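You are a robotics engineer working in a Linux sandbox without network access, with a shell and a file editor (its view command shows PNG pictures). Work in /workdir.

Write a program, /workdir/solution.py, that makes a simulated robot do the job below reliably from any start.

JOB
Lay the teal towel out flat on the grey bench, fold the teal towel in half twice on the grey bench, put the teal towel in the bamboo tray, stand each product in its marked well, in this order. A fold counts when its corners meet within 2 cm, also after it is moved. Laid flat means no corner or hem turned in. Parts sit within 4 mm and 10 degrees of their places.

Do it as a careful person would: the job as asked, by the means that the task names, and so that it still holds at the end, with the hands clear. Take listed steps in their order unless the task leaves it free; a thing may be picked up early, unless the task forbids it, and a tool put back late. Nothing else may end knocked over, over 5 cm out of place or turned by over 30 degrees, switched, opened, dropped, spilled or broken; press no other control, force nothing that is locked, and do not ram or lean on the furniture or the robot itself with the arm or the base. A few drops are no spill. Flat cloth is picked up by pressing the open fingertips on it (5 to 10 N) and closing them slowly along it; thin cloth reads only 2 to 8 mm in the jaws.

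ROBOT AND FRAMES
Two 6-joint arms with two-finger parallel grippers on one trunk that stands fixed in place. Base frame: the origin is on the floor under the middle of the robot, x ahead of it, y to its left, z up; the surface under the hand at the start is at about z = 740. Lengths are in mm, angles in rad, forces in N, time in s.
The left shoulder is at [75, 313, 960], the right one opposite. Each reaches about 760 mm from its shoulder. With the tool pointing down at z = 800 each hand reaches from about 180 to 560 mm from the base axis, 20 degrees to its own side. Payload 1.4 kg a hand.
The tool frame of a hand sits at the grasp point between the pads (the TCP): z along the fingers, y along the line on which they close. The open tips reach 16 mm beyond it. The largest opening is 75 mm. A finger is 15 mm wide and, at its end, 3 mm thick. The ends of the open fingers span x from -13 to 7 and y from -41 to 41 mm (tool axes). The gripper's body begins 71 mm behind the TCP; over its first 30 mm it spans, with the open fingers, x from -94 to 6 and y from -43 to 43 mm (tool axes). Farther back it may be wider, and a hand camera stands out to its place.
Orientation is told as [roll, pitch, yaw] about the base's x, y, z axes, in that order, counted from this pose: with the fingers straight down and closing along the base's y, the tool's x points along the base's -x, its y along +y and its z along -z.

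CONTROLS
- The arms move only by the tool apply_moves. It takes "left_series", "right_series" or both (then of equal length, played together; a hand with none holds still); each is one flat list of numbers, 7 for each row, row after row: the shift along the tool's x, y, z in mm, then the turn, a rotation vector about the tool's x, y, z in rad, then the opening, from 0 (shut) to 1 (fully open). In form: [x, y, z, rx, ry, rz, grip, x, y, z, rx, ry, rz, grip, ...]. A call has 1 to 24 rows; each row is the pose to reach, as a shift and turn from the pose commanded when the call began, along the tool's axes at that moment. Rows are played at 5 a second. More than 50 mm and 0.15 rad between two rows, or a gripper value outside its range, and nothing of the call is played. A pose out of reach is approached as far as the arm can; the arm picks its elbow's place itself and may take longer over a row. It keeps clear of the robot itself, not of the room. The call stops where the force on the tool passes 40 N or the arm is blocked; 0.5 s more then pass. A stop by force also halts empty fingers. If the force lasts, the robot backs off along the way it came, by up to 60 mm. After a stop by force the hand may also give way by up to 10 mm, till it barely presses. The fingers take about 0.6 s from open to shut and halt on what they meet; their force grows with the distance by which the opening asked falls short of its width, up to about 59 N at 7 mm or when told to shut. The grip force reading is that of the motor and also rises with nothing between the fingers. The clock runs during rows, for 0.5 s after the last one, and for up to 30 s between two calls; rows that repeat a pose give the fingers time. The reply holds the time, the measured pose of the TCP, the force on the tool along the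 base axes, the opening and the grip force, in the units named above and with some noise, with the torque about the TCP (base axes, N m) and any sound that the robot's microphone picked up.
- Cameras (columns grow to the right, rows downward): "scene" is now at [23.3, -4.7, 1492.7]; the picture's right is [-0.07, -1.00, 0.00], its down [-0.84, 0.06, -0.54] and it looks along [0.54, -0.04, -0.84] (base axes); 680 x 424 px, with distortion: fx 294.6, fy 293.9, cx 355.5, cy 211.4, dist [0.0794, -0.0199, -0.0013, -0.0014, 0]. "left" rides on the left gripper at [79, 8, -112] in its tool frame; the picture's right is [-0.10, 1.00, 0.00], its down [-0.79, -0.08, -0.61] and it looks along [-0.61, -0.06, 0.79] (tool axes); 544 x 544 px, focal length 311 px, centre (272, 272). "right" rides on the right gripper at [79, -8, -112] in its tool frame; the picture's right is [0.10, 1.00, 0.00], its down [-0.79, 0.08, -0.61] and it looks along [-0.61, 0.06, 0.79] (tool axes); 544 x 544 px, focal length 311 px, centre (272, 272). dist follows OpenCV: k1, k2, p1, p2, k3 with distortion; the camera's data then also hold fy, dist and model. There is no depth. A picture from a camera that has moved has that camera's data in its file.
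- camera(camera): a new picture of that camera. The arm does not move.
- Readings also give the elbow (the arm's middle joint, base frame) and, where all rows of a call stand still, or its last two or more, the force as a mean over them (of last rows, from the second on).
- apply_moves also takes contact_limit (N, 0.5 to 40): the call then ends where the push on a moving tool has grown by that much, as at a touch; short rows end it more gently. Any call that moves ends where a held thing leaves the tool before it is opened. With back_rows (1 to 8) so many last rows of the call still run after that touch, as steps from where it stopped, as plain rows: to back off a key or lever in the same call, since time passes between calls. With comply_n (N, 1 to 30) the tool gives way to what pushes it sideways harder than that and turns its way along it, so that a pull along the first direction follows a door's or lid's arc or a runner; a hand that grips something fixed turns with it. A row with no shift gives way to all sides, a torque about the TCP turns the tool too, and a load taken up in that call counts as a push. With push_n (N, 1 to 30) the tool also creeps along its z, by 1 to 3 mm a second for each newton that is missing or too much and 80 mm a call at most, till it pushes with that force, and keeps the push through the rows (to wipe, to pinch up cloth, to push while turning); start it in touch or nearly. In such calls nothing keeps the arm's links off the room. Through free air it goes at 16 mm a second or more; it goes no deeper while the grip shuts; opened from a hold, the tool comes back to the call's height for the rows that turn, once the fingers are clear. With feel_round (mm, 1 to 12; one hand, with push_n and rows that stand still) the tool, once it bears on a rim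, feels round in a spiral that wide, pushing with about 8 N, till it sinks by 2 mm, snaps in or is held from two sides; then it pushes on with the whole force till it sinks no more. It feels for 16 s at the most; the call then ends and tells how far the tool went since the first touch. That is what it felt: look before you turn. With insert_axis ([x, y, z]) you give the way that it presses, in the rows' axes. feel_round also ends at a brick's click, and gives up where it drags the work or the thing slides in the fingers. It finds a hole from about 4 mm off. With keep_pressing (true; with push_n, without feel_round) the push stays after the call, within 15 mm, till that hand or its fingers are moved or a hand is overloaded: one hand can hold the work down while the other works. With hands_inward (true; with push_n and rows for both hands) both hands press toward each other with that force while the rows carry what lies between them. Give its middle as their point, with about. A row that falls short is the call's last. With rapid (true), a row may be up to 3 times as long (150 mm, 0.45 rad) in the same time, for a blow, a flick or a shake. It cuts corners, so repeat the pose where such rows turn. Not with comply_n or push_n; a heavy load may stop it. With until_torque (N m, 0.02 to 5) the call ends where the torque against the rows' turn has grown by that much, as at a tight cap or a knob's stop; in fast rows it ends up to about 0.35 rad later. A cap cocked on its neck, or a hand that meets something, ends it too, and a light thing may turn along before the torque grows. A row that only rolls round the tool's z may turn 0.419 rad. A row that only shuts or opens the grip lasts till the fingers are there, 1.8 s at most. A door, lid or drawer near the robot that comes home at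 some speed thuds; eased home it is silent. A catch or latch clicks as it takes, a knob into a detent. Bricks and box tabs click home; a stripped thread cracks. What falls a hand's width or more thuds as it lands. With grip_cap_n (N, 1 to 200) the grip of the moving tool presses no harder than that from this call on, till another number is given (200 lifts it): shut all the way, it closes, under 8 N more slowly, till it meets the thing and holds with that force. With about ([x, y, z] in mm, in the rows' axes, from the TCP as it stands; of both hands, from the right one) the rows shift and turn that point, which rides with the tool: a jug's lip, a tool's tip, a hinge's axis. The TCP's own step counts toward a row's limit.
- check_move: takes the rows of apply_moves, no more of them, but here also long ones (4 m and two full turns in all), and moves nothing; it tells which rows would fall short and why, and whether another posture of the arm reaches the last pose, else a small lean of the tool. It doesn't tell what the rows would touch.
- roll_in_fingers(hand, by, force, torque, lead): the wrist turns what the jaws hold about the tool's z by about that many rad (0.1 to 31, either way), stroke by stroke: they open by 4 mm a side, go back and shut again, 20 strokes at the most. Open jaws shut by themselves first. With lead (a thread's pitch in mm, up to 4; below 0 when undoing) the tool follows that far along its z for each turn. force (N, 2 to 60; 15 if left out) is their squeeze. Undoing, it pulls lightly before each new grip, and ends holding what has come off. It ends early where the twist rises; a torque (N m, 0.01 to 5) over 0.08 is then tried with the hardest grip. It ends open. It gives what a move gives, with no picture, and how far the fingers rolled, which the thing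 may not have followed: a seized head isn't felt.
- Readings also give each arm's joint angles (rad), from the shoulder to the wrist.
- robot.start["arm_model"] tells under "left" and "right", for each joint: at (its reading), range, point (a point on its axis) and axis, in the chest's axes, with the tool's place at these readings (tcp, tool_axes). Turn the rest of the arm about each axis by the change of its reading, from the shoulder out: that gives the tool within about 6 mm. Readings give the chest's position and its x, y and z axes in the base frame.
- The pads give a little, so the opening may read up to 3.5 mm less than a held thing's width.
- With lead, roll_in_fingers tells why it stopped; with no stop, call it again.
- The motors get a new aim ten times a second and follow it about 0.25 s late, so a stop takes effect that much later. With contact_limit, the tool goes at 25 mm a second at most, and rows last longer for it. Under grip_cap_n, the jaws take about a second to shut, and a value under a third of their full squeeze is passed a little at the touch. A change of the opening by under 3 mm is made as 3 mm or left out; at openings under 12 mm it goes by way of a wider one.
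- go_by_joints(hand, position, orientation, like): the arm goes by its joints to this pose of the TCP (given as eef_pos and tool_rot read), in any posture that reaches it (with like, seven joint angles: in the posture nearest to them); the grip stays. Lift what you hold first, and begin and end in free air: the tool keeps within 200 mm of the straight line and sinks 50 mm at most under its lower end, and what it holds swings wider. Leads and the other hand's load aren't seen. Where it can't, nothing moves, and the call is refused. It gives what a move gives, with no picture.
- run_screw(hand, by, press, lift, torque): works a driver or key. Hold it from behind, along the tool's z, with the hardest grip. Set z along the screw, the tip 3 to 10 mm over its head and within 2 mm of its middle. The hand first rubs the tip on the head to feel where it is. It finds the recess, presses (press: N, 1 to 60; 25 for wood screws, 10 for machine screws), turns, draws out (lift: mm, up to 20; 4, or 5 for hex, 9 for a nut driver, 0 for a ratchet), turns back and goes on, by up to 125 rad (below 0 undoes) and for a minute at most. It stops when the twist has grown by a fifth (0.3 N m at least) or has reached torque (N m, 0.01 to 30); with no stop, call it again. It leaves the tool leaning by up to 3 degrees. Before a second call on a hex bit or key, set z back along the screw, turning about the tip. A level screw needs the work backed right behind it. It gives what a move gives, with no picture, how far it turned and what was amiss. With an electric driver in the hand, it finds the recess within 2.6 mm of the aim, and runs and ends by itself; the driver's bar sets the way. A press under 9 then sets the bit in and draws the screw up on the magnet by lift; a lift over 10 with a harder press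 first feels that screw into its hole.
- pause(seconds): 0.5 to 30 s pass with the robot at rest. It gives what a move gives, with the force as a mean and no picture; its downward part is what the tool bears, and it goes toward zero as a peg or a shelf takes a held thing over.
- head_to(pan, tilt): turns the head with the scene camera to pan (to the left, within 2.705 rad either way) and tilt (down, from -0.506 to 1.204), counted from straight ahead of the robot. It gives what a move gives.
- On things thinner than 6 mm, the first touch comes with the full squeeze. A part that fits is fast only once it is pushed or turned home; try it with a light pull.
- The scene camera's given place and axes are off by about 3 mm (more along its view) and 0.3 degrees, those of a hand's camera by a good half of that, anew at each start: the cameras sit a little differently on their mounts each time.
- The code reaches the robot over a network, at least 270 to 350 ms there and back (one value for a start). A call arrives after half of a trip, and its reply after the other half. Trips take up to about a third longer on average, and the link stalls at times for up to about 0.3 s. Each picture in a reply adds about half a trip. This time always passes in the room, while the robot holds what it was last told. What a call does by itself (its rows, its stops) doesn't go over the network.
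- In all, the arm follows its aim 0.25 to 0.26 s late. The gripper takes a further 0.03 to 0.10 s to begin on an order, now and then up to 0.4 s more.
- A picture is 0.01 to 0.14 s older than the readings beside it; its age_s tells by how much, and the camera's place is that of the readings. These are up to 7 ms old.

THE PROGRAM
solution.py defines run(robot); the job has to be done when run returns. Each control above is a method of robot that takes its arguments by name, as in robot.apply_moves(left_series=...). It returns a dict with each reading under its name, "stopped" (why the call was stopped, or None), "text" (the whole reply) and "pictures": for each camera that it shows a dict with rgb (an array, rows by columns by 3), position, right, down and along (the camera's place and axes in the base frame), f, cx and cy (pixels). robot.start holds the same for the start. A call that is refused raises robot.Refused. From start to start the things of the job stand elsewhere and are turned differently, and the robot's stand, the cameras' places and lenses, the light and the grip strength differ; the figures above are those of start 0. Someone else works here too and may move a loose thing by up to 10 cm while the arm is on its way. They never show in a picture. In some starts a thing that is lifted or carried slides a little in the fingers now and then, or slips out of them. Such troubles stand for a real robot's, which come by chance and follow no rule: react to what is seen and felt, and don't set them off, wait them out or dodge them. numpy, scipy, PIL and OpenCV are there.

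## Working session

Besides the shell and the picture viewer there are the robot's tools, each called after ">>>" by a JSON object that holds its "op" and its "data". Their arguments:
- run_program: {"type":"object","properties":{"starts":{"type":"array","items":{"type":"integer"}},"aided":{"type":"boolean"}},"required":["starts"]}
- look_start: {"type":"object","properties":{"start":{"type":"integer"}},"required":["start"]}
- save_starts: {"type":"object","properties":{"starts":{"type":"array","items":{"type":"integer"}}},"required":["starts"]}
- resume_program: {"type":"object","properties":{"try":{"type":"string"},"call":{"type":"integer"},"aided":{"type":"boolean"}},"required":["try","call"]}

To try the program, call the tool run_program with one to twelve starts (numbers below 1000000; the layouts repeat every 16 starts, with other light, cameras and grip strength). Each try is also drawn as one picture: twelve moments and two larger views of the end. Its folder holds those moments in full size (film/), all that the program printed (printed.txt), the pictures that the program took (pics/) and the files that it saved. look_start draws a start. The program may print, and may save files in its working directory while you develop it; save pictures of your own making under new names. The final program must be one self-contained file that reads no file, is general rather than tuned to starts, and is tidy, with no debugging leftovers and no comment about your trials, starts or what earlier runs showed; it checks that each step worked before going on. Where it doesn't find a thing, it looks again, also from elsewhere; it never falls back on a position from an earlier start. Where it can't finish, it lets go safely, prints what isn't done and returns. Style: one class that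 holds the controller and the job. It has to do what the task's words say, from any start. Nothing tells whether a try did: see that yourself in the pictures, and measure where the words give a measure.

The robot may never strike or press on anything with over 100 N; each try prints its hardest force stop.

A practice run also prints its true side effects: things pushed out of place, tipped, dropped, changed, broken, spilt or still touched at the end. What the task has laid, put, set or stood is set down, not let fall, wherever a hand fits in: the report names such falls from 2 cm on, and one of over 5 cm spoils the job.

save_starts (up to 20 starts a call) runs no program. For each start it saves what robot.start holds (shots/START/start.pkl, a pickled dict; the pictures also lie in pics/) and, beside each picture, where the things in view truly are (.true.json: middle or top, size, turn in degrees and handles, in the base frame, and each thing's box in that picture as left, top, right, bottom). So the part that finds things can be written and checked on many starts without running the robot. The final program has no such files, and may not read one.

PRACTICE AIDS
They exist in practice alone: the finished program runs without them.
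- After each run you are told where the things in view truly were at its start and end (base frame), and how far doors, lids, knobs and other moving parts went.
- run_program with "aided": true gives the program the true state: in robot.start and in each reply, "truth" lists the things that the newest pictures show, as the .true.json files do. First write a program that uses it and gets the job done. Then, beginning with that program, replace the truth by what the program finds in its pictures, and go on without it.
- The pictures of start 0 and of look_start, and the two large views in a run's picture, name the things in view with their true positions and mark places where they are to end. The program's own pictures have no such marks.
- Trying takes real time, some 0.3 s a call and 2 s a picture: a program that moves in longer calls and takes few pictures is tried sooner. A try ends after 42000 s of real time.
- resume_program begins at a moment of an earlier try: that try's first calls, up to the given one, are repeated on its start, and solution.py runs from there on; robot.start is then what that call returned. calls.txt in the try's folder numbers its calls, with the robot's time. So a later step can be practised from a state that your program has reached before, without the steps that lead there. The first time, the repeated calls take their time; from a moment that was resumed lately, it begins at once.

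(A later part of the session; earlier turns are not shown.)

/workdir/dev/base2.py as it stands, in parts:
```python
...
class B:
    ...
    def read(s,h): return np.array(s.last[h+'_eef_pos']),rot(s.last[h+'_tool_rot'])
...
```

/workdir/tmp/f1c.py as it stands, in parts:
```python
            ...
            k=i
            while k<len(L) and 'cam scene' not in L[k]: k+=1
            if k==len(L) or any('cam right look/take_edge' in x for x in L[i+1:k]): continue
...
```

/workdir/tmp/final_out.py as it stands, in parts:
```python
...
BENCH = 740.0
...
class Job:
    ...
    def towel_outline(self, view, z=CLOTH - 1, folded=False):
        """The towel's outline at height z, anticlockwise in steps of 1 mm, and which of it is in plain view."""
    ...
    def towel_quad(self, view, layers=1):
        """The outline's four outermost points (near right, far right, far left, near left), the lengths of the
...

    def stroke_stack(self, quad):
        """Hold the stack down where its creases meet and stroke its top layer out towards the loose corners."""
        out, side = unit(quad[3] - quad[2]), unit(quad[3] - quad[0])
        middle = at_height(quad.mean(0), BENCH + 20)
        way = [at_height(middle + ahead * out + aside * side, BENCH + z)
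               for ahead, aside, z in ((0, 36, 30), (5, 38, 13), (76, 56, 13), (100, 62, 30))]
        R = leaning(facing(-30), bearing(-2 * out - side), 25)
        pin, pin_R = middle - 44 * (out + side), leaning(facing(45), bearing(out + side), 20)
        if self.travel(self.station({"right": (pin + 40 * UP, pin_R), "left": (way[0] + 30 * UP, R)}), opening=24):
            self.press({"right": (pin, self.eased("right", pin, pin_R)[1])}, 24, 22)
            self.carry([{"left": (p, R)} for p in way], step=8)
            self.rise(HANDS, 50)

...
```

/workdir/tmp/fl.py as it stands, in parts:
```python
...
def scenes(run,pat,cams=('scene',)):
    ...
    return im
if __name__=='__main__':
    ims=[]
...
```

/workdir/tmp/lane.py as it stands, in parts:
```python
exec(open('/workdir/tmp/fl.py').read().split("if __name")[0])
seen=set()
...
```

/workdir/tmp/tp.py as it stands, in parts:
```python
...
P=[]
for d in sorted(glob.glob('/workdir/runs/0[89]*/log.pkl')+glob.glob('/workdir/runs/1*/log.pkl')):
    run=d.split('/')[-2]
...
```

>>> {"op": "run_program", "data": {"starts": [256,257,258,259,261,263,265,266,267,269,271,283], "aided": true}}

```text
start 256: the program ran to its end; ended at 976 s after 392 calls; force stops 0; side effects: none; picture: runs/107_start256/film.png
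truly, at the start (base frame, mm): teal towel middle [404.0, 1.0, 758.0], its own corners [[280.0, -23.0, 743.0], [403.0, -98.0, 743.0], [526.0, -28.0, 743.0], [370.0, 110.0, 743.0]], 35% lying open; grey bench top [600.0, -55.0, 740.0], turned -90.0 degrees; facial tray top [399.0, -414.0, 745.0], turned -112.0 degrees; facial caddy middle [657.0, 210.0, 750.0], turned 38.0 degrees; small cleanser bottle middle [472.0, 266.0, 792.0], turned -85.0 degrees; small toner bottle middle [478.0, 199.0, 788.0], turned -85.0 degrees; small serum bottle middle [467.0, 334.0, 781.0], turned -85.0 degrees; small mask jar middle [410.0, 193.0, 769.0], turned -85.0 degrees; small cream jar middle [399.0, 329.0, 768.0], turned -85.0 degrees; small eye gel vial middle [405.0, 261.0, 776.0], turned -85.0 degrees; goods board middle [439.0, 264.0, 744.0], turned -85.0 degrees
truly, at the end (base frame, mm): teal towel middle [416.0, -375.0, 758.0], its own corners [[506.0, -335.0, 753.0], [506.0, -334.0, 759.0], [506.0, -348.0, 781.0], [504.0, -335.0, 748.0]], 26% lying open; grey bench top [600.0, -55.0, 740.0], turned -90.0 degrees; facial tray top [398.0, -411.0, 745.0], turned -112.0 degrees; facial caddy middle [657.0, 210.0, 750.0], turned 38.0 degrees; small cleanser bottle middle [472.0, 266.0, 792.0], turned -85.0 degrees; small toner bottle middle [478.0, 199.0, 788.0], turned -85.0 degrees; small serum bottle middle [467.0, 334.0, 781.0], turned -85.0 degrees; small mask jar middle [410.0, 193.0, 769.0], turned -85.0 degrees; small cream jar middle [399.0, 329.0, 768.0], turned -85.0 degrees; small eye gel vial middle [405.0, 261.0, 776.0], turned -85.0 degrees; bamboo tray middle [398.0, -411.0, 751.0], turned -112.0 degrees; goods board middle [439.0, 264.0, 744.0], turned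 -85.0 degrees
 33 R22/5n1+L29/2 96  98 f1 [[3,-3],[-12,-5]] m17 m7|g4,8 [[3,3],[1,9],[-18,14]] 24 m24 h-1| [[3,2],[2,7],[-18,20]] 28 m28 h-7|r38:5 l41:0 l46:6 l39:6 l32:8 l25:6 AGAIN 425  26 R23/3n0.-L20/3 80  80 D-109:2,4 98  99  100 D179:4,5 98 f1 [[2,4],[-10,-1]] m13 m5|g7,10 [[4,3],[6,1],[-8,2]] 14 m14 h10|TRAY [[3,1],[8,2],[-14,4]] 22 m20 h1|A101 D88/85 lag12 z772|BACK15 TRAY [[1,2],[2,2],[-13,4]] 16 m17 h-16|A109 D97/95 lag1 z775|TRAY [[1,2],[2,1],[-11,5]] 14 m12 h-32|A109 D99/98 lag-10 z781|TRAY [[1,2],[1,2],[-12,5]] 14 m13 h-34|A110 D99/99 lag-10 z781|True 974

start 257: the program ran to its end; ended at 415 s after 175 calls; force stops 0; side effects: none; picture: runs/107_start257/film.png
truly, at the start (base frame, mm): teal towel middle [404.0, 1.0, 758.0], its own corners [[280.0, -23.0, 743.0], [403.0, -98.0, 743.0], [526.0, -28.0, 743.0], [370.0, 110.0, 743.0]], 35% lying open; grey bench top [600.0, -55.0, 740.0], turned -90.0 degrees; facial tray top [405.0, -368.0, 745.0], turned -71.0 degrees; facial caddy middle [634.0, 233.0, 750.0], turned 106.0 degrees; small cleanser bottle middle [462.0, 247.0, 792.0], turned -90.0 degrees; small toner bottle middle [463.0, 179.0, 788.0], turned -90.0 degrees; small serum bottle middle [461.0, 315.0, 781.0], turned -90.0 degrees; small mask jar middle [395.0, 178.0, 769.0], turned -90.0 degrees; small cream jar middle [393.0, 314.0, 768.0], turned -90.0 degrees; small eye gel vial middle [394.0, 246.0, 776.0], turned -90.0 degrees; goods board middle [428.0, 247.0, 744.0], turned -90.0 degrees; bamboo tray middle [405.0, -368.0, 751.0], turned -71.0 degrees
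truly, at the end (base frame, mm): teal towel middle [392.0, -335.0, 758.0], its own corners [[429.0, -250.0, 748.0], [432.0, -241.0, 754.0], [443.0, -237.0, 759.0], [443.0, -247.0, 769.0]], 27% lying open; grey bench top [600.0, -55.0, 740.0], turned -90.0 degrees; facial tray top [405.0, -368.0, 745.0], turned -71.0 degrees; facial caddy middle [634.0, 233.0, 750.0], turned 106.0 degrees; small cleanser bottle middle [462.0, 247.0, 792.0], turned -90.0 degrees; small toner bottle middle [463.0, 179.0, 788.0], turned -90.0 degrees; small serum bottle middle [461.0, 315.0, 781.0], turned -90.0 degrees; small mask jar middle [395.0, 178.0, 769.0], turned -90.0 degrees; small cream jar middle [393.0, 314.0, 768.0], turned -90.0 degrees; small eye gel vial middle [394.0, 246.0, 776.0], turned -90.0 degrees; bamboo tray middle [405.0, -368.0, 751.0], turned -71.0 degrees; goods board middle [428.0, 247.0, 744.0], turned -90.0 degrees
 33 R16/4n1+L25/3 83  93 D-178:4,4 97  100 f1 [[6,5],[-9,15]] m17 m4|g7,11 [[6,5],[8,14],[-7,0]] 21 m21 h7| [[5,4],[9,18],[4,7]] 20 m14 h8|TRAY [[8,6],[9,18],[-3,14]] 20 m13 h-2|A102 D99/98 lag6 z769|TRAY [[7,6],[7,18],[-2,14]] 19 m11 h-9|A104 D102/101 lag1 z769|True 413

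start 258: the program ran to its end; ended at 310 s after 132 calls; force stops 0; side effects: none; picture: runs/107_start258/film.png
truly, at the start (base frame, mm): teal towel middle [404.0, 1.0, 758.0], its own corners [[280.0, -23.0, 743.0], [403.0, -98.0, 743.0], [526.0, -28.0, 743.0], [370.0, 110.0, 743.0]], 35% lying open; grey bench top [600.0, -55.0, 740.0], turned -90.0 degrees; facial tray top [349.0, -353.0, 745.0], turned -75.0 degrees; facial caddy middle [654.0, 155.0, 750.0], turned 75.0 degrees; small cleanser bottle middle [466.0, 233.0, 792.0], turned -92.0 degrees; small toner bottle middle [464.0, 165.0, 788.0], turned -92.0 degrees; small serum bottle middle [467.0, 301.0, 781.0], turned -92.0 degrees; small mask jar middle [396.0, 167.0, 769.0], turned -92.0 degrees; small cream jar middle [400.0, 303.0, 768.0], turned -92.0 degrees; small eye gel vial middle [398.0, 235.0, 776.0], turned -92.0 degrees; goods board middle [432.0, 234.0, 744.0], turned -92.0 degrees; bamboo tray middle [349.0, -353.0, 751.0], turned -75.0 degrees
truly, at the end (base frame, mm): teal towel middle [335.0, -328.0, 758.0], its own corners [[373.0, -234.0, 749.0], [370.0, -232.0, 754.0], [371.0, -232.0, 760.0], [374.0, -243.0, 776.0]], 26% lying open; grey bench top [600.0, -55.0, 740.0], turned -90.0 degrees; facial tray top [349.0, -353.0, 745.0], turned -75.0 degrees; facial caddy middle [654.0, 155.0, 750.0], turned 75.0 degrees; small cleanser bottle middle [466.0, 233.0, 792.0], turned -92.0 degrees; small toner bottle middle [464.0, 165.0, 788.0], turned -92.0 degrees; small serum bottle middle [467.0, 301.0, 781.0], turned -92.0 degrees; small mask jar middle [396.0, 167.0, 769.0], turned -92.0 degrees; small cream jar middle [400.0, 303.0, 768.0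], turned -92.0 degrees; small eye gel vial middle [398.0, 235.0, 776.0], turned -92.0 degrees; bamboo tray middle [349.0, -353.0, 751.0], turned -75.0 degrees; goods board middle [432.0, 234.0, 744.0], turned -92.0 degrees
 33 R19/5n1+L17/5 95  98 f1 [[3,-4],[-9,5]] m13 m8|g11,7 [[3,-1],[6,-3],[-9,-7]] 15 m14 h8|TRAY [[3,-2],[3,-1],[-8,-3]] 12 m11 h3|A109 D100/114 lag7 z776|True 309

start 259: the program ran to its end; ended at 347 s after 142 calls; force stops 0; side effects: none; picture: runs/107_start259/film.png
truly, at the start (base frame, mm): teal towel middle [404.0, 1.0, 758.0], its own corners [[280.0, -23.0, 743.0], [403.0, -98.0, 743.0], [526.0, -28.0, 743.0], [370.0, 110.0, 743.0]], 35% lying open; grey bench top [600.0, -55.0, 740.0], turned -90.0 degrees; facial tray top [434.0, -433.0, 745.0], turned -121.0 degrees; facial caddy middle [640.0, 126.0, 750.0], turned -130.0 degrees; small cleanser bottle middle [474.0, 276.0, 792.0], turned -84.0 degrees; small toner bottle middle [482.0, 208.0, 788.0], turned -84.0 degrees; small serum bottle middle [467.0, 344.0, 781.0], turned -84.0 degrees; small mask jar middle [414.0, 201.0, 769.0], turned -84.0 degrees; small cream jar middle [399.0, 336.0, 768.0], turned -84.0 degrees; small eye gel vial middle [407.0, 268.0, 776.0], turned -84.0 degrees; goods board middle [441.0, 272.0, 744.0], turned -84.0 degrees
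truly, at the end (base frame, mm): teal towel middle [448.0, -411.0, 757.0], its own corners [[532.0, -392.0, 748.0], [538.0, -384.0, 752.0], [563.0, -379.0, 748.0], [554.0, -386.0, 759.0]], 29% lying open; grey bench top [600.0, -55.0, 740.0], turned -90.0 degrees; facial tray top [435.0, -432.0, 745.0], turned -121.0 degrees; facial caddy middle [641.0, 126.0, 750.0], turned -130.0 degrees; small cleanser bottle middle [474.0, 276.0, 792.0], turned -84.0 degrees; small toner bottle middle [482.0, 208.0, 788.0], turned -84.0 degrees; small serum bottle middle [467.0, 344.0, 781.0], turned -84.0 degrees; small mask jar middle [414.0, 201.0, 769.0], turned -84.0 degrees; small cream jar middle [399.0, 336.0, 768.0], turned -84.0 degrees; small eye gel vial middle [407.0, 268.0, 776.0], turned -84.0 degrees; bamboo tray middle [435.0, -432.0, 751.0], turned -121.0 degrees; goods board middle [441.0, 272.0, 744.0], turned -84.0 degrees
 33 R16/5n1+L21/5 83  98 f1 [[7,1],[-7,9]] m12 m5|g7,7 [[6,1],[15,20],[2,-4]] 27 m27 h-4| [[6,0],[22,18],[18,9]] 28 m12 h5|TRAY [[10,2],[24,23],[14,18]] 34 m10 h-5|A84 D101/101 lag2 z759|True 346

start 261: the program ran to its end; ended at 726 s after 300 calls; force stops 0; side effects: none; picture: runs/107_start261/film.png
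truly, at the start (base frame, mm): teal towel middle [404.0, 1.0, 758.0], its own corners [[280.0, -23.0, 743.0], [403.0, -98.0, 743.0], [526.0, -28.0, 743.0], [370.0, 110.0, 743.0]], 35% lying open; grey bench top [600.0, -55.0, 740.0], turned -90.0 degrees; facial tray top [400.0, -438.0, 745.0], turned -100.0 degrees; facial caddy middle [677.0, 196.0, 750.0], turned 147.0 degrees; small cleanser bottle middle [485.0, 214.0, 792.0], turned -98.0 degrees; small toner bottle middle [476.0, 147.0, 788.0], turned -98.0 degrees; small serum bottle middle [495.0, 282.0, 781.0], turned -98.0 degrees; small mask jar middle [408.0, 157.0, 769.0], turned -98.0 degrees; small cream jar middle [427.0, 291.0, 768.0], turned -98.0 degrees; small eye gel vial middle [418.0, 224.0, 776.0], turned -98.0 degrees; goods board middle [452.0, 219.0, 744.0], turned -98.0 degrees; bamboo tray middle [400.0, -438.0, 751.0], turned -100.0 degrees
truly, at the end (base frame, mm): teal towel middle [374.0, -36.0, 746.0], its own corners [[462.0, 136.0, 751.0], [367.0, 60.0, 755.0], [264.0, -223.0, 759.0], [551.0, -146.0, 743.0]], 79% lying open; grey bench top [600.0, -55.0, 740.0], turned -90.0 degrees; facial tray top [400.0, -438.0, 745.0], turned -100.0 degrees; facial caddy middle [677.0, 196.0, 750.0], turned 147.0 degrees; small cleanser bottle middle [483.0, 214.0, 792.0], turned -98.0 degrees; small toner bottle middle [474.0, 147.0, 788.0], turned -98.0 degrees; small serum bottle middle [493.0, 281.0, 781.0], turned -99.0 degrees; small mask jar middle [407.0, 157.0, 769.0], turned -98.0 degrees; small cream jar middle [426.0, 292.0, 768.0], turned -99.0 degrees; small eye gel vial middle [416.0, 224.0, 776.0], turned -99.0 degrees; bamboo tray middle [400.0, -438.0, 751.0], turned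 -100.0 degrees; goods board middle [447.0, 220.0, 744.0], turned -100.0 degrees
 33 R18/5n1+L17/5 81  96  98 AGAIN 147  98 AGAIN 163  98 f1 [[2,-2],[-7,-11]] m14 m7|g7,8 [[1,2],[14,-7],[-4,-1]] 19 m19 h16| [[0,2],[13,-4],[-5,3]] 20 m19 h12|r38:2 r43:4 l41:0 l46:4 AGAIN 391  85  91 R30/5n1..-L1/6 52 R23/5n1-L6/4 68 D4:4,5 76 EXC RuntimeError('long')

start 263: the program ran to its end; ended at 708 s after 283 calls; force stops 0; side effects: none; picture: runs/107_start263/film.png
truly, at the start (base frame, mm): teal towel middle [404.0, 1.0, 758.0], its own corners [[280.0, -23.0, 743.0], [403.0, -98.0, 743.0], [526.0, -28.0, 743.0], [370.0, 110.0, 743.0]], 35% lying open; grey bench top [600.0, -55.0, 740.0], turned -90.0 degrees; facial tray top [343.0, -437.0, 745.0], turned -107.0 degrees; facial caddy middle [676.0, 226.0, 750.0], turned -130.0 degrees; small cleanser bottle middle [477.0, 212.0, 792.0], turned -97.0 degrees; small toner bottle middle [470.0, 144.0, 788.0], turned -97.0 degrees; small serum bottle middle [494.0, 355.0, 773.0], turned -131.0 degrees; small mask jar middle [402.0, 152.0, 769.0], turned -97.0 degrees; small cream jar middle [418.0, 287.0, 768.0], turned -97.0 degrees; small eye gel vial middle [410.0, 219.0, 776.0], turned -97.0 degrees; goods board middle [444.0, 216.0, 744.0], turned -97.0 degrees
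truly, at the end (base frame, mm): teal towel middle [386.0, -48.0, 752.0], its own corners [[552.0, -102.0, 762.0], [369.0, 101.0, 743.0], [379.0, -50.0, 757.0], [412.0, -221.0, 743.0]], 47% lying open; grey bench top [600.0, -55.0, 740.0], turned -90.0 degrees; facial tray top [343.0, -437.0, 745.0], turned -107.0 degrees; facial caddy middle [676.0, 226.0, 750.0], turned -130.0 degrees; small cleanser bottle middle [476.0, 212.0, 792.0], turned -96.0 degrees; small toner bottle middle [468.0, 144.0, 788.0], turned -97.0 degrees; small serum bottle middle [494.0, 355.0, 773.0], turned -131.0 degrees; small mask jar middle [401.0, 153.0, 769.0], turned -97.0 degrees; small cream jar middle [418.0, 288.0, 768.0], turned -97.0 degrees; small eye gel vial middle [409.0, 220.0, 776.0], turned -97.0 degrees; bamboo tray middle [343.0, -437.0, 751.0], turned -107.0 degrees; goods board middle [442.0, 216.0, 744.0], turned -97.0 degrees
 33 R20/4n1+L32/3 81  92 D-177:4,4s 91  100 f1 [[3,0],[-10,-7]] m16 m6|g5,8 [[1,2],[-6,-4],[-30,1]] 31 m32 h-3| [[2,1],[2,-2],[-20,16]] 28 m24 h-5|r38:7 r31:0 r36:4 l41:0 l46:9 l39:0 l44:4 AGAIN 465  61 R22/4n1..-L9/5 79 D-83:4,3 43 R11/4 45 EXC RuntimeError('long')

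start 265: the program ran to its end; ended at 913 s after 370 calls; force stops 0; side effects: none; picture: runs/107_start265/film.png
truly, at the start (base frame, mm): teal towel middle [404.0, -49.0, 758.0], its own corners [[280.0, -73.0, 743.0], [403.0, -148.0, 743.0], [526.0, -78.0, 743.0], [370.0, 60.0, 743.0]], 35% lying open; grey bench top [600.0, -105.0, 740.0], turned -90.0 degrees; facial tray top [383.0, -418.0, 745.0], turned -87.0 degrees; facial caddy middle [637.0, 104.0, 750.0], turned -6.0 degrees; small cleanser bottle middle [482.0, 204.0, 792.0], turned -89.0 degrees; small toner bottle middle [483.0, 136.0, 788.0], turned -89.0 degrees; small serum bottle middle [480.0, 272.0, 781.0], turned -89.0 degrees; small mask jar middle [415.0, 135.0, 769.0], turned -89.0 degrees; small cream jar middle [412.0, 271.0, 768.0], turned -89.0 degrees; small eye gel vial middle [414.0, 203.0, 776.0], turned -89.0 degrees; goods board middle [448.0, 204.0, 744.0], turned -89.0 degrees; bamboo tray middle [383.0, -418.0, 751.0], turned -87.0 degrees
truly, at the end (base frame, mm): teal towel middle [382.0, -385.0, 757.0], its own corners [[446.0, -303.0, 759.0], [443.0, -303.0, 753.0], [448.0, -306.0, 748.0], [441.0, -307.0, 776.0]], 26% lying open; grey bench top [600.0, -105.0, 740.0], turned -90.0 degrees; facial tray top [383.0, -418.0, 745.0], turned -87.0 degrees; facial caddy middle [640.0, 105.0, 750.0], turned -6.0 degrees; small cleanser bottle middle [482.0, 204.0, 792.0], turned -89.0 degrees; small toner bottle middle [483.0, 136.0, 788.0], turned -89.0 degrees; small serum bottle middle [480.0, 272.0, 781.0], turned -89.0 degrees; small mask jar middle [415.0, 135.0, 769.0], turned -89.0 degrees; small cream jar middle [412.0, 271.0, 768.0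], turned -89.0 degrees; small eye gel vial middle [414.0, 203.0, 776.0], turned -89.0 degrees; bamboo tray middle [383.0, -418.0, 751.0], turned -87.0 degrees; goods board middle [448.0, 204.0, 744.0], turned -89.0 degrees
 33 R20/5n1+L24/5 92  96 D177:4,5s 95  97  97 D176:4,5s 99  101 f1 [[10,-9],[-23,0]] m24r41:4 l41:5 AGAIN 341  96 f1 [[-8,24],[-19,0]] m22r41:5 l41:2 l46:2 l51:2 l56:6 l49:6 AGAIN 518  53 D-176:5,5 54 D1:5,5 58 R27/4n1+L13/4 94  99 f1 [[7,-6],[-12,-5]] m15 m11|g4,5 [[8,-4],[-1,-13],[-7,-14]] 18 m18 h1| [[8,-6],[1,-5],[-4,-4]] 12 m11 h14|TRAY [[4,-4],[3,-1],[0,-7]] 7 m11 h-12|A108 D108/105 lag-0 z776|True 912

start 266: the program ran to its end; ended at 637 s after 286 calls; force stops 0; side effects: none; picture: runs/107_start266/film.png
truly, at the start (base frame, mm): teal towel middle [404.0, 1.0, 758.0], its own corners [[280.0, -23.0, 743.0], [403.0, -98.0, 743.0], [526.0, -28.0, 743.0], [370.0, 110.0, 743.0]], 35% lying open; grey bench top [600.0, -55.0, 740.0], turned -90.0 degrees; facial tray top [419.0, -454.0, 745.0], turned -70.0 degrees; facial caddy middle [663.0, 120.0, 750.0], turned -77.0 degrees; small cleanser bottle middle [473.0, 244.0, 792.0], turned -85.0 degrees; small toner bottle middle [478.0, 176.0, 788.0], turned -85.0 degrees; small serum bottle middle [452.0, 385.0, 752.0], turned -176.0 degrees; small mask jar middle [411.0, 170.0, 769.0], turned -85.0 degrees; small cream jar middle [399.0, 306.0, 768.0], turned -85.0 degrees; small eye gel vial middle [405.0, 238.0, 776.0], turned -85.0 degrees; bamboo tray middle [419.0, -454.0, 751.0], turned -70.0 degrees; goods board middle [439.0, 241.0, 744.0], turned -85.0 degrees
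truly, at the end (base frame, mm): teal towel middle [407.0, -417.0, 758.0], its own corners [[448.0, -328.0, 748.0], [447.0, -326.0, 754.0], [447.0, -325.0, 763.0], [453.0, -329.0, 776.0]], 26% lying open; grey bench top [600.0, -55.0, 740.0], turned -90.0 degrees; facial tray top [419.0, -454.0, 745.0], turned -70.0 degrees; facial caddy middle [663.0, 120.0, 750.0], turned -77.0 degrees; small cleanser bottle middle [473.0, 244.0, 792.0], turned -85.0 degrees; small toner bottle middle [478.0, 176.0, 788.0], turned -85.0 degrees; small serum bottle middle [452.0, 385.0, 752.0], turned -176.0 degrees; small mask jar middle [411.0, 170.0, 769.0], turned -85.0 degrees; small cream jar middle [399.0, 306.0, 768.0], turned -85.0 degrees; small eye gel vial middle [405.0, 238.0, 776.0], turned -85.0 degrees; bamboo tray middle [419.0, -454.0, 751.0], turned -70.0 degrees; goods board middle [439.0, 241.0, 744.0], turned -85.0 degrees
 33 R13/4n1+L31/3 75 D3:4,5 97 AGAIN 206  61 D-158:4,5 72 D-11:4,4s 94  95 D-172:4,4s 97 f1 [[4,-1],[-9,4]] m11 m4|g7,9 [[5,-1],[7,1],[-3,1]] 10 m11 h8|TRAY [[3,1],[5,1],[-8,5]] 13 m12 h4|A107 D99/98 lag8 z776|TRAY [[2,0],[3,0],[-3,4]] 7 m9 h-9|A108 D106/105 lag-0 z776|True 636

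start 267: the program ran to its end; ended at 768 s after 325 calls; force stops 0; side effects: none; picture: runs/107_start267/film.png
truly, at the start (base frame, mm): teal towel middle [404.0, 1.0, 758.0], its own corners [[280.0, -23.0, 743.0], [403.0, -98.0, 743.0], [526.0, -28.0, 743.0], [370.0, 110.0, 743.0]], 35% lying open; grey bench top [600.0, -55.0, 740.0], turned -90.0 degrees; facial tray top [324.0, -349.0, 745.0], turned -85.0 degrees; facial caddy middle [637.0, 150.0, 750.0], turned 8.0 degrees; small cleanser bottle middle [469.0, 241.0, 792.0], turned -84.0 degrees; small toner bottle middle [476.0, 174.0, 788.0], turned -84.0 degrees; small serum bottle middle [453.0, 383.0, 752.0], turned -172.0 degrees; small mask jar middle [408.0, 167.0, 769.0], turned -84.0 degrees; small cream jar middle [394.0, 302.0, 768.0], turned -84.0 degrees; small eye gel vial middle [401.0, 235.0, 776.0], turned -84.0 degrees; goods board middle [435.0, 238.0, 744.0], turned -84.0 degrees; bamboo tray middle [324.0, -349.0, 751.0], turned -85.0 degrees
truly, at the end (base frame, mm): teal towel middle [335.0, -33.0, 752.0], its own corners [[246.0, -203.0, 746.0], [273.0, 100.0, 749.0], [243.0, 102.0, 743.0], [315.0, -120.0, 743.0]], 45% lying open; grey bench top [600.0, -55.0, 740.0], turned -90.0 degrees; facial tray top [324.0, -349.0, 745.0], turned -85.0 degrees; facial caddy middle [641.0, 150.0, 750.0], turned 9.0 degrees; small cleanser bottle middle [469.0, 241.0, 792.0], turned -84.0 degrees; small toner bottle middle [476.0, 174.0, 788.0], turned -84.0 degrees; small serum bottle middle [453.0, 383.0, 752.0], turned -172.0 degrees; small mask jar middle [408.0, 167.0, 769.0], turned -84.0 degrees; small cream jar middle [394.0, 302.0, 768.0],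 turned -84.0 degrees; small eye gel vial middle [401.0, 235.0, 776.0], turned -84.0 degrees; bamboo tray middle [324.0, -349.0, 751.0], turned -85.0 degrees; goods board middle [435.0, 238.0, 744.0], turned -84.0 degrees
 33 R19/4n1+L18/4 95  97 AGAIN 161  56 D-1:4,6s 55 D162:9,4s 65 D9:5,4s 100  101 AGAIN 349  99 f1 [[1,-3],[-12,-2]] m15 m8|g8,8 [[2,3],[21,0],[1,8]] 22 m22 h24| [[3,2],[23,-1],[12,12]] 23 m21 h21|r38:4 l41:5 AGAIN 563  87  95 D2:8,4 98 f1 [[1,-7],[-7,-29]] m32r41:0 r46:4 l41:5 AGAIN 765  46 EXC RuntimeError('long')

start 269: the program ran to its end; ended at 785 s after 322 calls; force stops 4, the hardest at 54 N; side effects: none; picture: runs/107_start269/film.png
truly, at the start (base frame, mm): teal towel middle [404.0, 101.0, 758.0], its own corners [[280.0, 77.0, 743.0], [403.0, 2.0, 743.0], [526.0, 72.0, 743.0], [370.0, 210.0, 743.0]], 35% lying open; grey bench top [600.0, 45.0, 740.0], turned -90.0 degrees; facial tray top [360.0, -261.0, 745.0], turned -110.0 degrees; facial caddy middle [668.0, 263.0, 750.0], turned 71.0 degrees; small cleanser bottle middle [466.0, 339.0, 792.0], turned -94.0 degrees; small toner bottle middle [461.0, 271.0, 788.0], turned -94.0 degrees; small serum bottle middle [471.0, 407.0, 781.0], turned -94.0 degrees; small mask jar middle [393.0, 276.0, 769.0], turned -94.0 degrees; small cream jar middle [373.0, 459.0, 764.0], turned 179.0 degrees; small eye gel vial middle [398.0, 344.0, 776.0], turned -94.0 degrees; bamboo tray middle [360.0, -261.0, 751.0], turned -110.0 degrees; goods board middle [432.0, 341.0, 744.0], turned -94.0 degrees
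truly, at the end (base frame, mm): teal towel middle [432.0, 42.0, 745.0], its own corners [[323.0, -130.0, 782.0], [258.0, 165.0, 750.0], [565.0, 221.0, 746.0], [506.0, -62.0, 743.0]], 91% lying open; grey bench top [600.0, 45.0, 740.0], turned -90.0 degrees; facial tray top [360.0, -262.0, 745.0], turned -110.0 degrees; facial caddy middle [668.0, 263.0, 750.0], turned 71.0 degrees; small cleanser bottle middle [466.0, 339.0, 792.0], turned -94.0 degrees; small toner bottle middle [461.0, 271.0, 788.0], turned -94.0 degrees; small serum bottle middle [471.0, 407.0, 781.0], turned -94.0 degrees; small mask jar middle [393.0, 276.0, 769.0], turned -94.0 degrees; small cream jar middle [373.0, 459.0, 764.0], turned 179.0 degrees; small eye gel vial middle [398.0, 344.0, 776.0], turned -94.0 degrees; goods board middle [432.0, 341.0, 744.0], turned -94.0 degrees; bamboo tray middle [360.0, -262.0, 751.0], turned -110.0 degrees
 34 R15/5n1+L19/5 91  97 f1 [[1,-57],[-14,-25]] m28r41:3 l41:2 l46:3 AGAIN 246  48 R23/4n1-L7/10 88  88 D3:3,1 40 R21/4n1....+L16/5 88  95 D170:4,4 89  93 D164:4,5 90 EXC RuntimeError('long')

start 271: the program ran to its end; ended at 428 s after 181 calls; force stops 0; side effects: none; picture: runs/107_start271/film.png
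truly, at the start (base frame, mm): teal towel middle [404.0, 1.0, 758.0], its own corners [[280.0, -23.0, 743.0], [403.0, -98.0, 743.0], [526.0, -28.0, 743.0], [370.0, 110.0, 743.0]], 35% lying open; grey bench top [600.0, -55.0, 740.0], turned -90.0 degrees; facial tray top [351.0, -433.0, 745.0], turned -81.0 degrees; facial caddy middle [666.0, 118.0, 750.0], turned 67.0 degrees; small cleanser bottle middle [485.0, 246.0, 792.0], turned -91.0 degrees; small toner bottle middle [484.0, 178.0, 788.0], turned -91.0 degrees; small serum bottle middle [486.0, 314.0, 781.0], turned -91.0 degrees; small mask jar middle [416.0, 179.0, 769.0], turned -91.0 degrees; small cream jar middle [418.0, 315.0, 768.0], turned -91.0 degrees; small eye gel vial middle [417.0, 247.0, 776.0], turned -91.0 degrees; goods board middle [451.0, 246.0, 744.0], turned -91.0 degrees
truly, at the end (base frame, mm): teal towel middle [354.0, -391.0, 758.0], its own corners [[412.0, -327.0, 749.0], [415.0, -312.0, 751.0], [429.0, -304.0, 751.0], [423.0, -311.0, 776.0]], 27% lying open; grey bench top [600.0, -55.0, 740.0], turned -90.0 degrees; facial tray top [349.0, -427.0, 745.0], turned -82.0 degrees; facial caddy middle [666.0, 118.0, 750.0], turned 67.0 degrees; small cleanser bottle middle [485.0, 246.0, 792.0], turned -91.0 degrees; small toner bottle middle [484.0, 178.0, 788.0], turned -91.0 degrees; small serum bottle middle [486.0, 314.0, 781.0], turned -91.0 degrees; small mask jar middle [416.0, 179.0, 769.0], turned -91.0 degrees; small cream jar middle [418.0, 315.0, 768.0], turned -91.0 degrees; small eye gel vial middle [417.0, 247.0, 776.0], turned -91.0 degrees; bamboo tray middle [349.0, -427.0, 751.0], turned -82.0 degrees; goods board middle [451.0, 246.0, 744.0], turned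 -91.0 degrees
 33 R20/4n1+L17/5 89  96  98 f1 [[9,4],[-12,9]] m17 m5|g6,8 [[8,5],[14,11],[1,2]] 18 m18 h15| [[8,4],[17,16],[12,11]] 24 m11 h22|BACK37 TRAY [[16,6],[29,19],[17,13]] 35 m15 h25|A57 D74/70 lag21 z767|TRAY [[14,5],[20,20],[14,13]] 29 m10 h-0|A90 D105/105 lag5 z776|True 427

start 283: the program ran to its end; ended at 743 s after 298 calls; force stops 0; side effects: none; picture: runs/107_start283/film.png
truly, at the start (base frame, mm): teal towel middle [404.0, 1.0, 758.0], its own corners [[280.0, -23.0, 743.0], [403.0, -98.0, 743.0], [526.0, -28.0, 743.0], [370.0, 110.0, 743.0]], 35% lying open; grey bench top [600.0, -55.0, 740.0], turned -90.0 degrees; facial tray top [324.0, -349.0, 745.0], turned -85.0 degrees; facial caddy middle [637.0, 150.0, 750.0], turned 8.0 degrees; small cleanser bottle middle [469.0, 241.0, 792.0], turned -84.0 degrees; small toner bottle middle [476.0, 174.0, 788.0], turned -84.0 degrees; small serum bottle middle [453.0, 383.0, 752.0], turned -172.0 degrees; small mask jar middle [408.0, 167.0, 769.0], turned -84.0 degrees; small cream jar middle [394.0, 302.0, 768.0], turned -84.0 degrees; small eye gel vial middle [401.0, 235.0, 776.0], turned -84.0 degrees; bamboo tray middle [324.0, -349.0, 751.0], turned -85.0 degrees; goods board middle [435.0, 238.0, 744.0], turned -84.0 degrees
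truly, at the end (base frame, mm): teal towel middle [444.0, -129.0, 751.0], its own corners [[244.0, -180.0, 755.0], [533.0, -258.0, 743.0], [488.0, 24.0, 750.0], [439.0, -172.0, 743.0]], 50% lying open; grey bench top [600.0, -55.0, 740.0], turned -90.0 degrees; facial tray top [324.0, -349.0, 745.0], turned -85.0 degrees; facial caddy middle [637.0, 150.0, 750.0], turned 8.0 degrees; small cleanser bottle middle [469.0, 241.0, 792.0], turned -84.0 degrees; small toner bottle middle [476.0, 174.0, 788.0], turned -84.0 degrees; small serum bottle middle [453.0, 383.0, 752.0], turned -172.0 degrees; small mask jar middle [408.0, 167.0, 769.0], turned -84.0 degrees; small cream jar middle [394.0, 302.0, 768.0], turned -84.0 degrees; small eye gel vial middle [401.0, 235.0, 776.0], turned -84.0 degrees; bamboo tray middle [324.0, -349.0, 751.0], turned -85.0 degrees; goods board middle [435.0, 238.0, 744.0], turned -84.0 degrees
 33 R22/4n1+L20/4 76 D1:1,4 45 R18/5n1..-L18/6 68 R32/5n1-L19/3 31 R15/5n1..+L30/2 92  97  97 D0:5,5 96  98  98 D1:1,4 47 EXC RuntimeError('long')
```

```bash
cd /workdir; cat > tmp/sk.py <<'E'
"collect scene outlines + peeks of stacks and strips with truth -> tmp/stacks.pkl"
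exec(open('/workdir/tmp/fl.py').read().split("if __name")[0])
P=[]
for d in sorted(glob.glob('/workdir/runs/0[7-9]*/log.pkl')+glob.glob('/workdir/runs/1*/log.pkl')):
    run=d.split('/')[-2]
    if int(run[:3])<int(sys.argv[1]): continue
    info={}; o=None; last=None; f1=None; stroked=0
    for l in open(d.replace('log.pkl','out.txt')):
        if ' cam scene' in l: last=int(l.split()[0])
        if 'stroke_stack' in l: stroked=1
        if l.startswith('TW'):
            c=np.array(eval(l[l.rindex('[['):])); q=np.array(eval(l[l.index('[['):l.index(']]')+2])); sn=last
            if c.shape!=(4,3): break
            if l[3]=='2': stroked=0
            if l[3]=='2' and np.ptp(c[:,1])>250: r=np.argsort(c[:,1]); o=sorted(r[:2],key=lambda i:c[i,2])+sorted(r[2:],key=lambda i:-c[i,2]); f1=sn
        if l.startswith('PEEK') and o: _,kind,_,n,*_=l.split(); info[int(n)]=kind,q,o,sn,f1,stroked
    if not info: continue
    S={}
    for j,v in scenes(run.replace('start',''),'',('right','scene')):
        n=v['n']
        if v['camera']=='scene':
            k=[i[0] for i in info.values() if i[3]==n]
            if k: L=2 if k[0]=='f1' else 4; S[n]=j.towel_outline(v,BENCH+4*min(L,3))[0],j.towel_quad(v,L)[0],v['c'],v['eye']
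        elif n in info and v['c'] is not None and info[n][3] in S:
            kind,q,o,sn,f1,stroked=info[n]; ol,q,c,eye=S[sn]
            v={k:x for k,x in v.items() if isinstance(k,str)}; v['rgb']=(v['rgb']*170).clip(0,255).round().astype('u1'); v['clear']=v['clear'].astype('u1'); v['c']=v['c'][o]
            if kind!='f1': q=np.roll(q,3-np.linalg.norm(q-v['c'][:3].mean(0),axis=1).argmin(),0)
            q=q.copy(); q[:,2]={'f1':751,'f2':757}.get(kind,762)
            v.update(kind=kind,quad=q,things=j.things,key=(run,n),outline=ol,sn=sn,f1=f1,stroked=stroked,scene_eye=eye); P.append(v)
pickle.dump(P,open('/workdir/tmp/stacks.pkl','wb')); print(len(P),{k:sum(v['kind']==k for v in P) for k in('f1','f2','tray')})
E
time python3 tmp/sk.py 70
```

```text
297 {'f1': 147, 'f2': 96, 'tray': 54}
real	0m51.139s
user	0m45.394s
sys	0m7.629s
```

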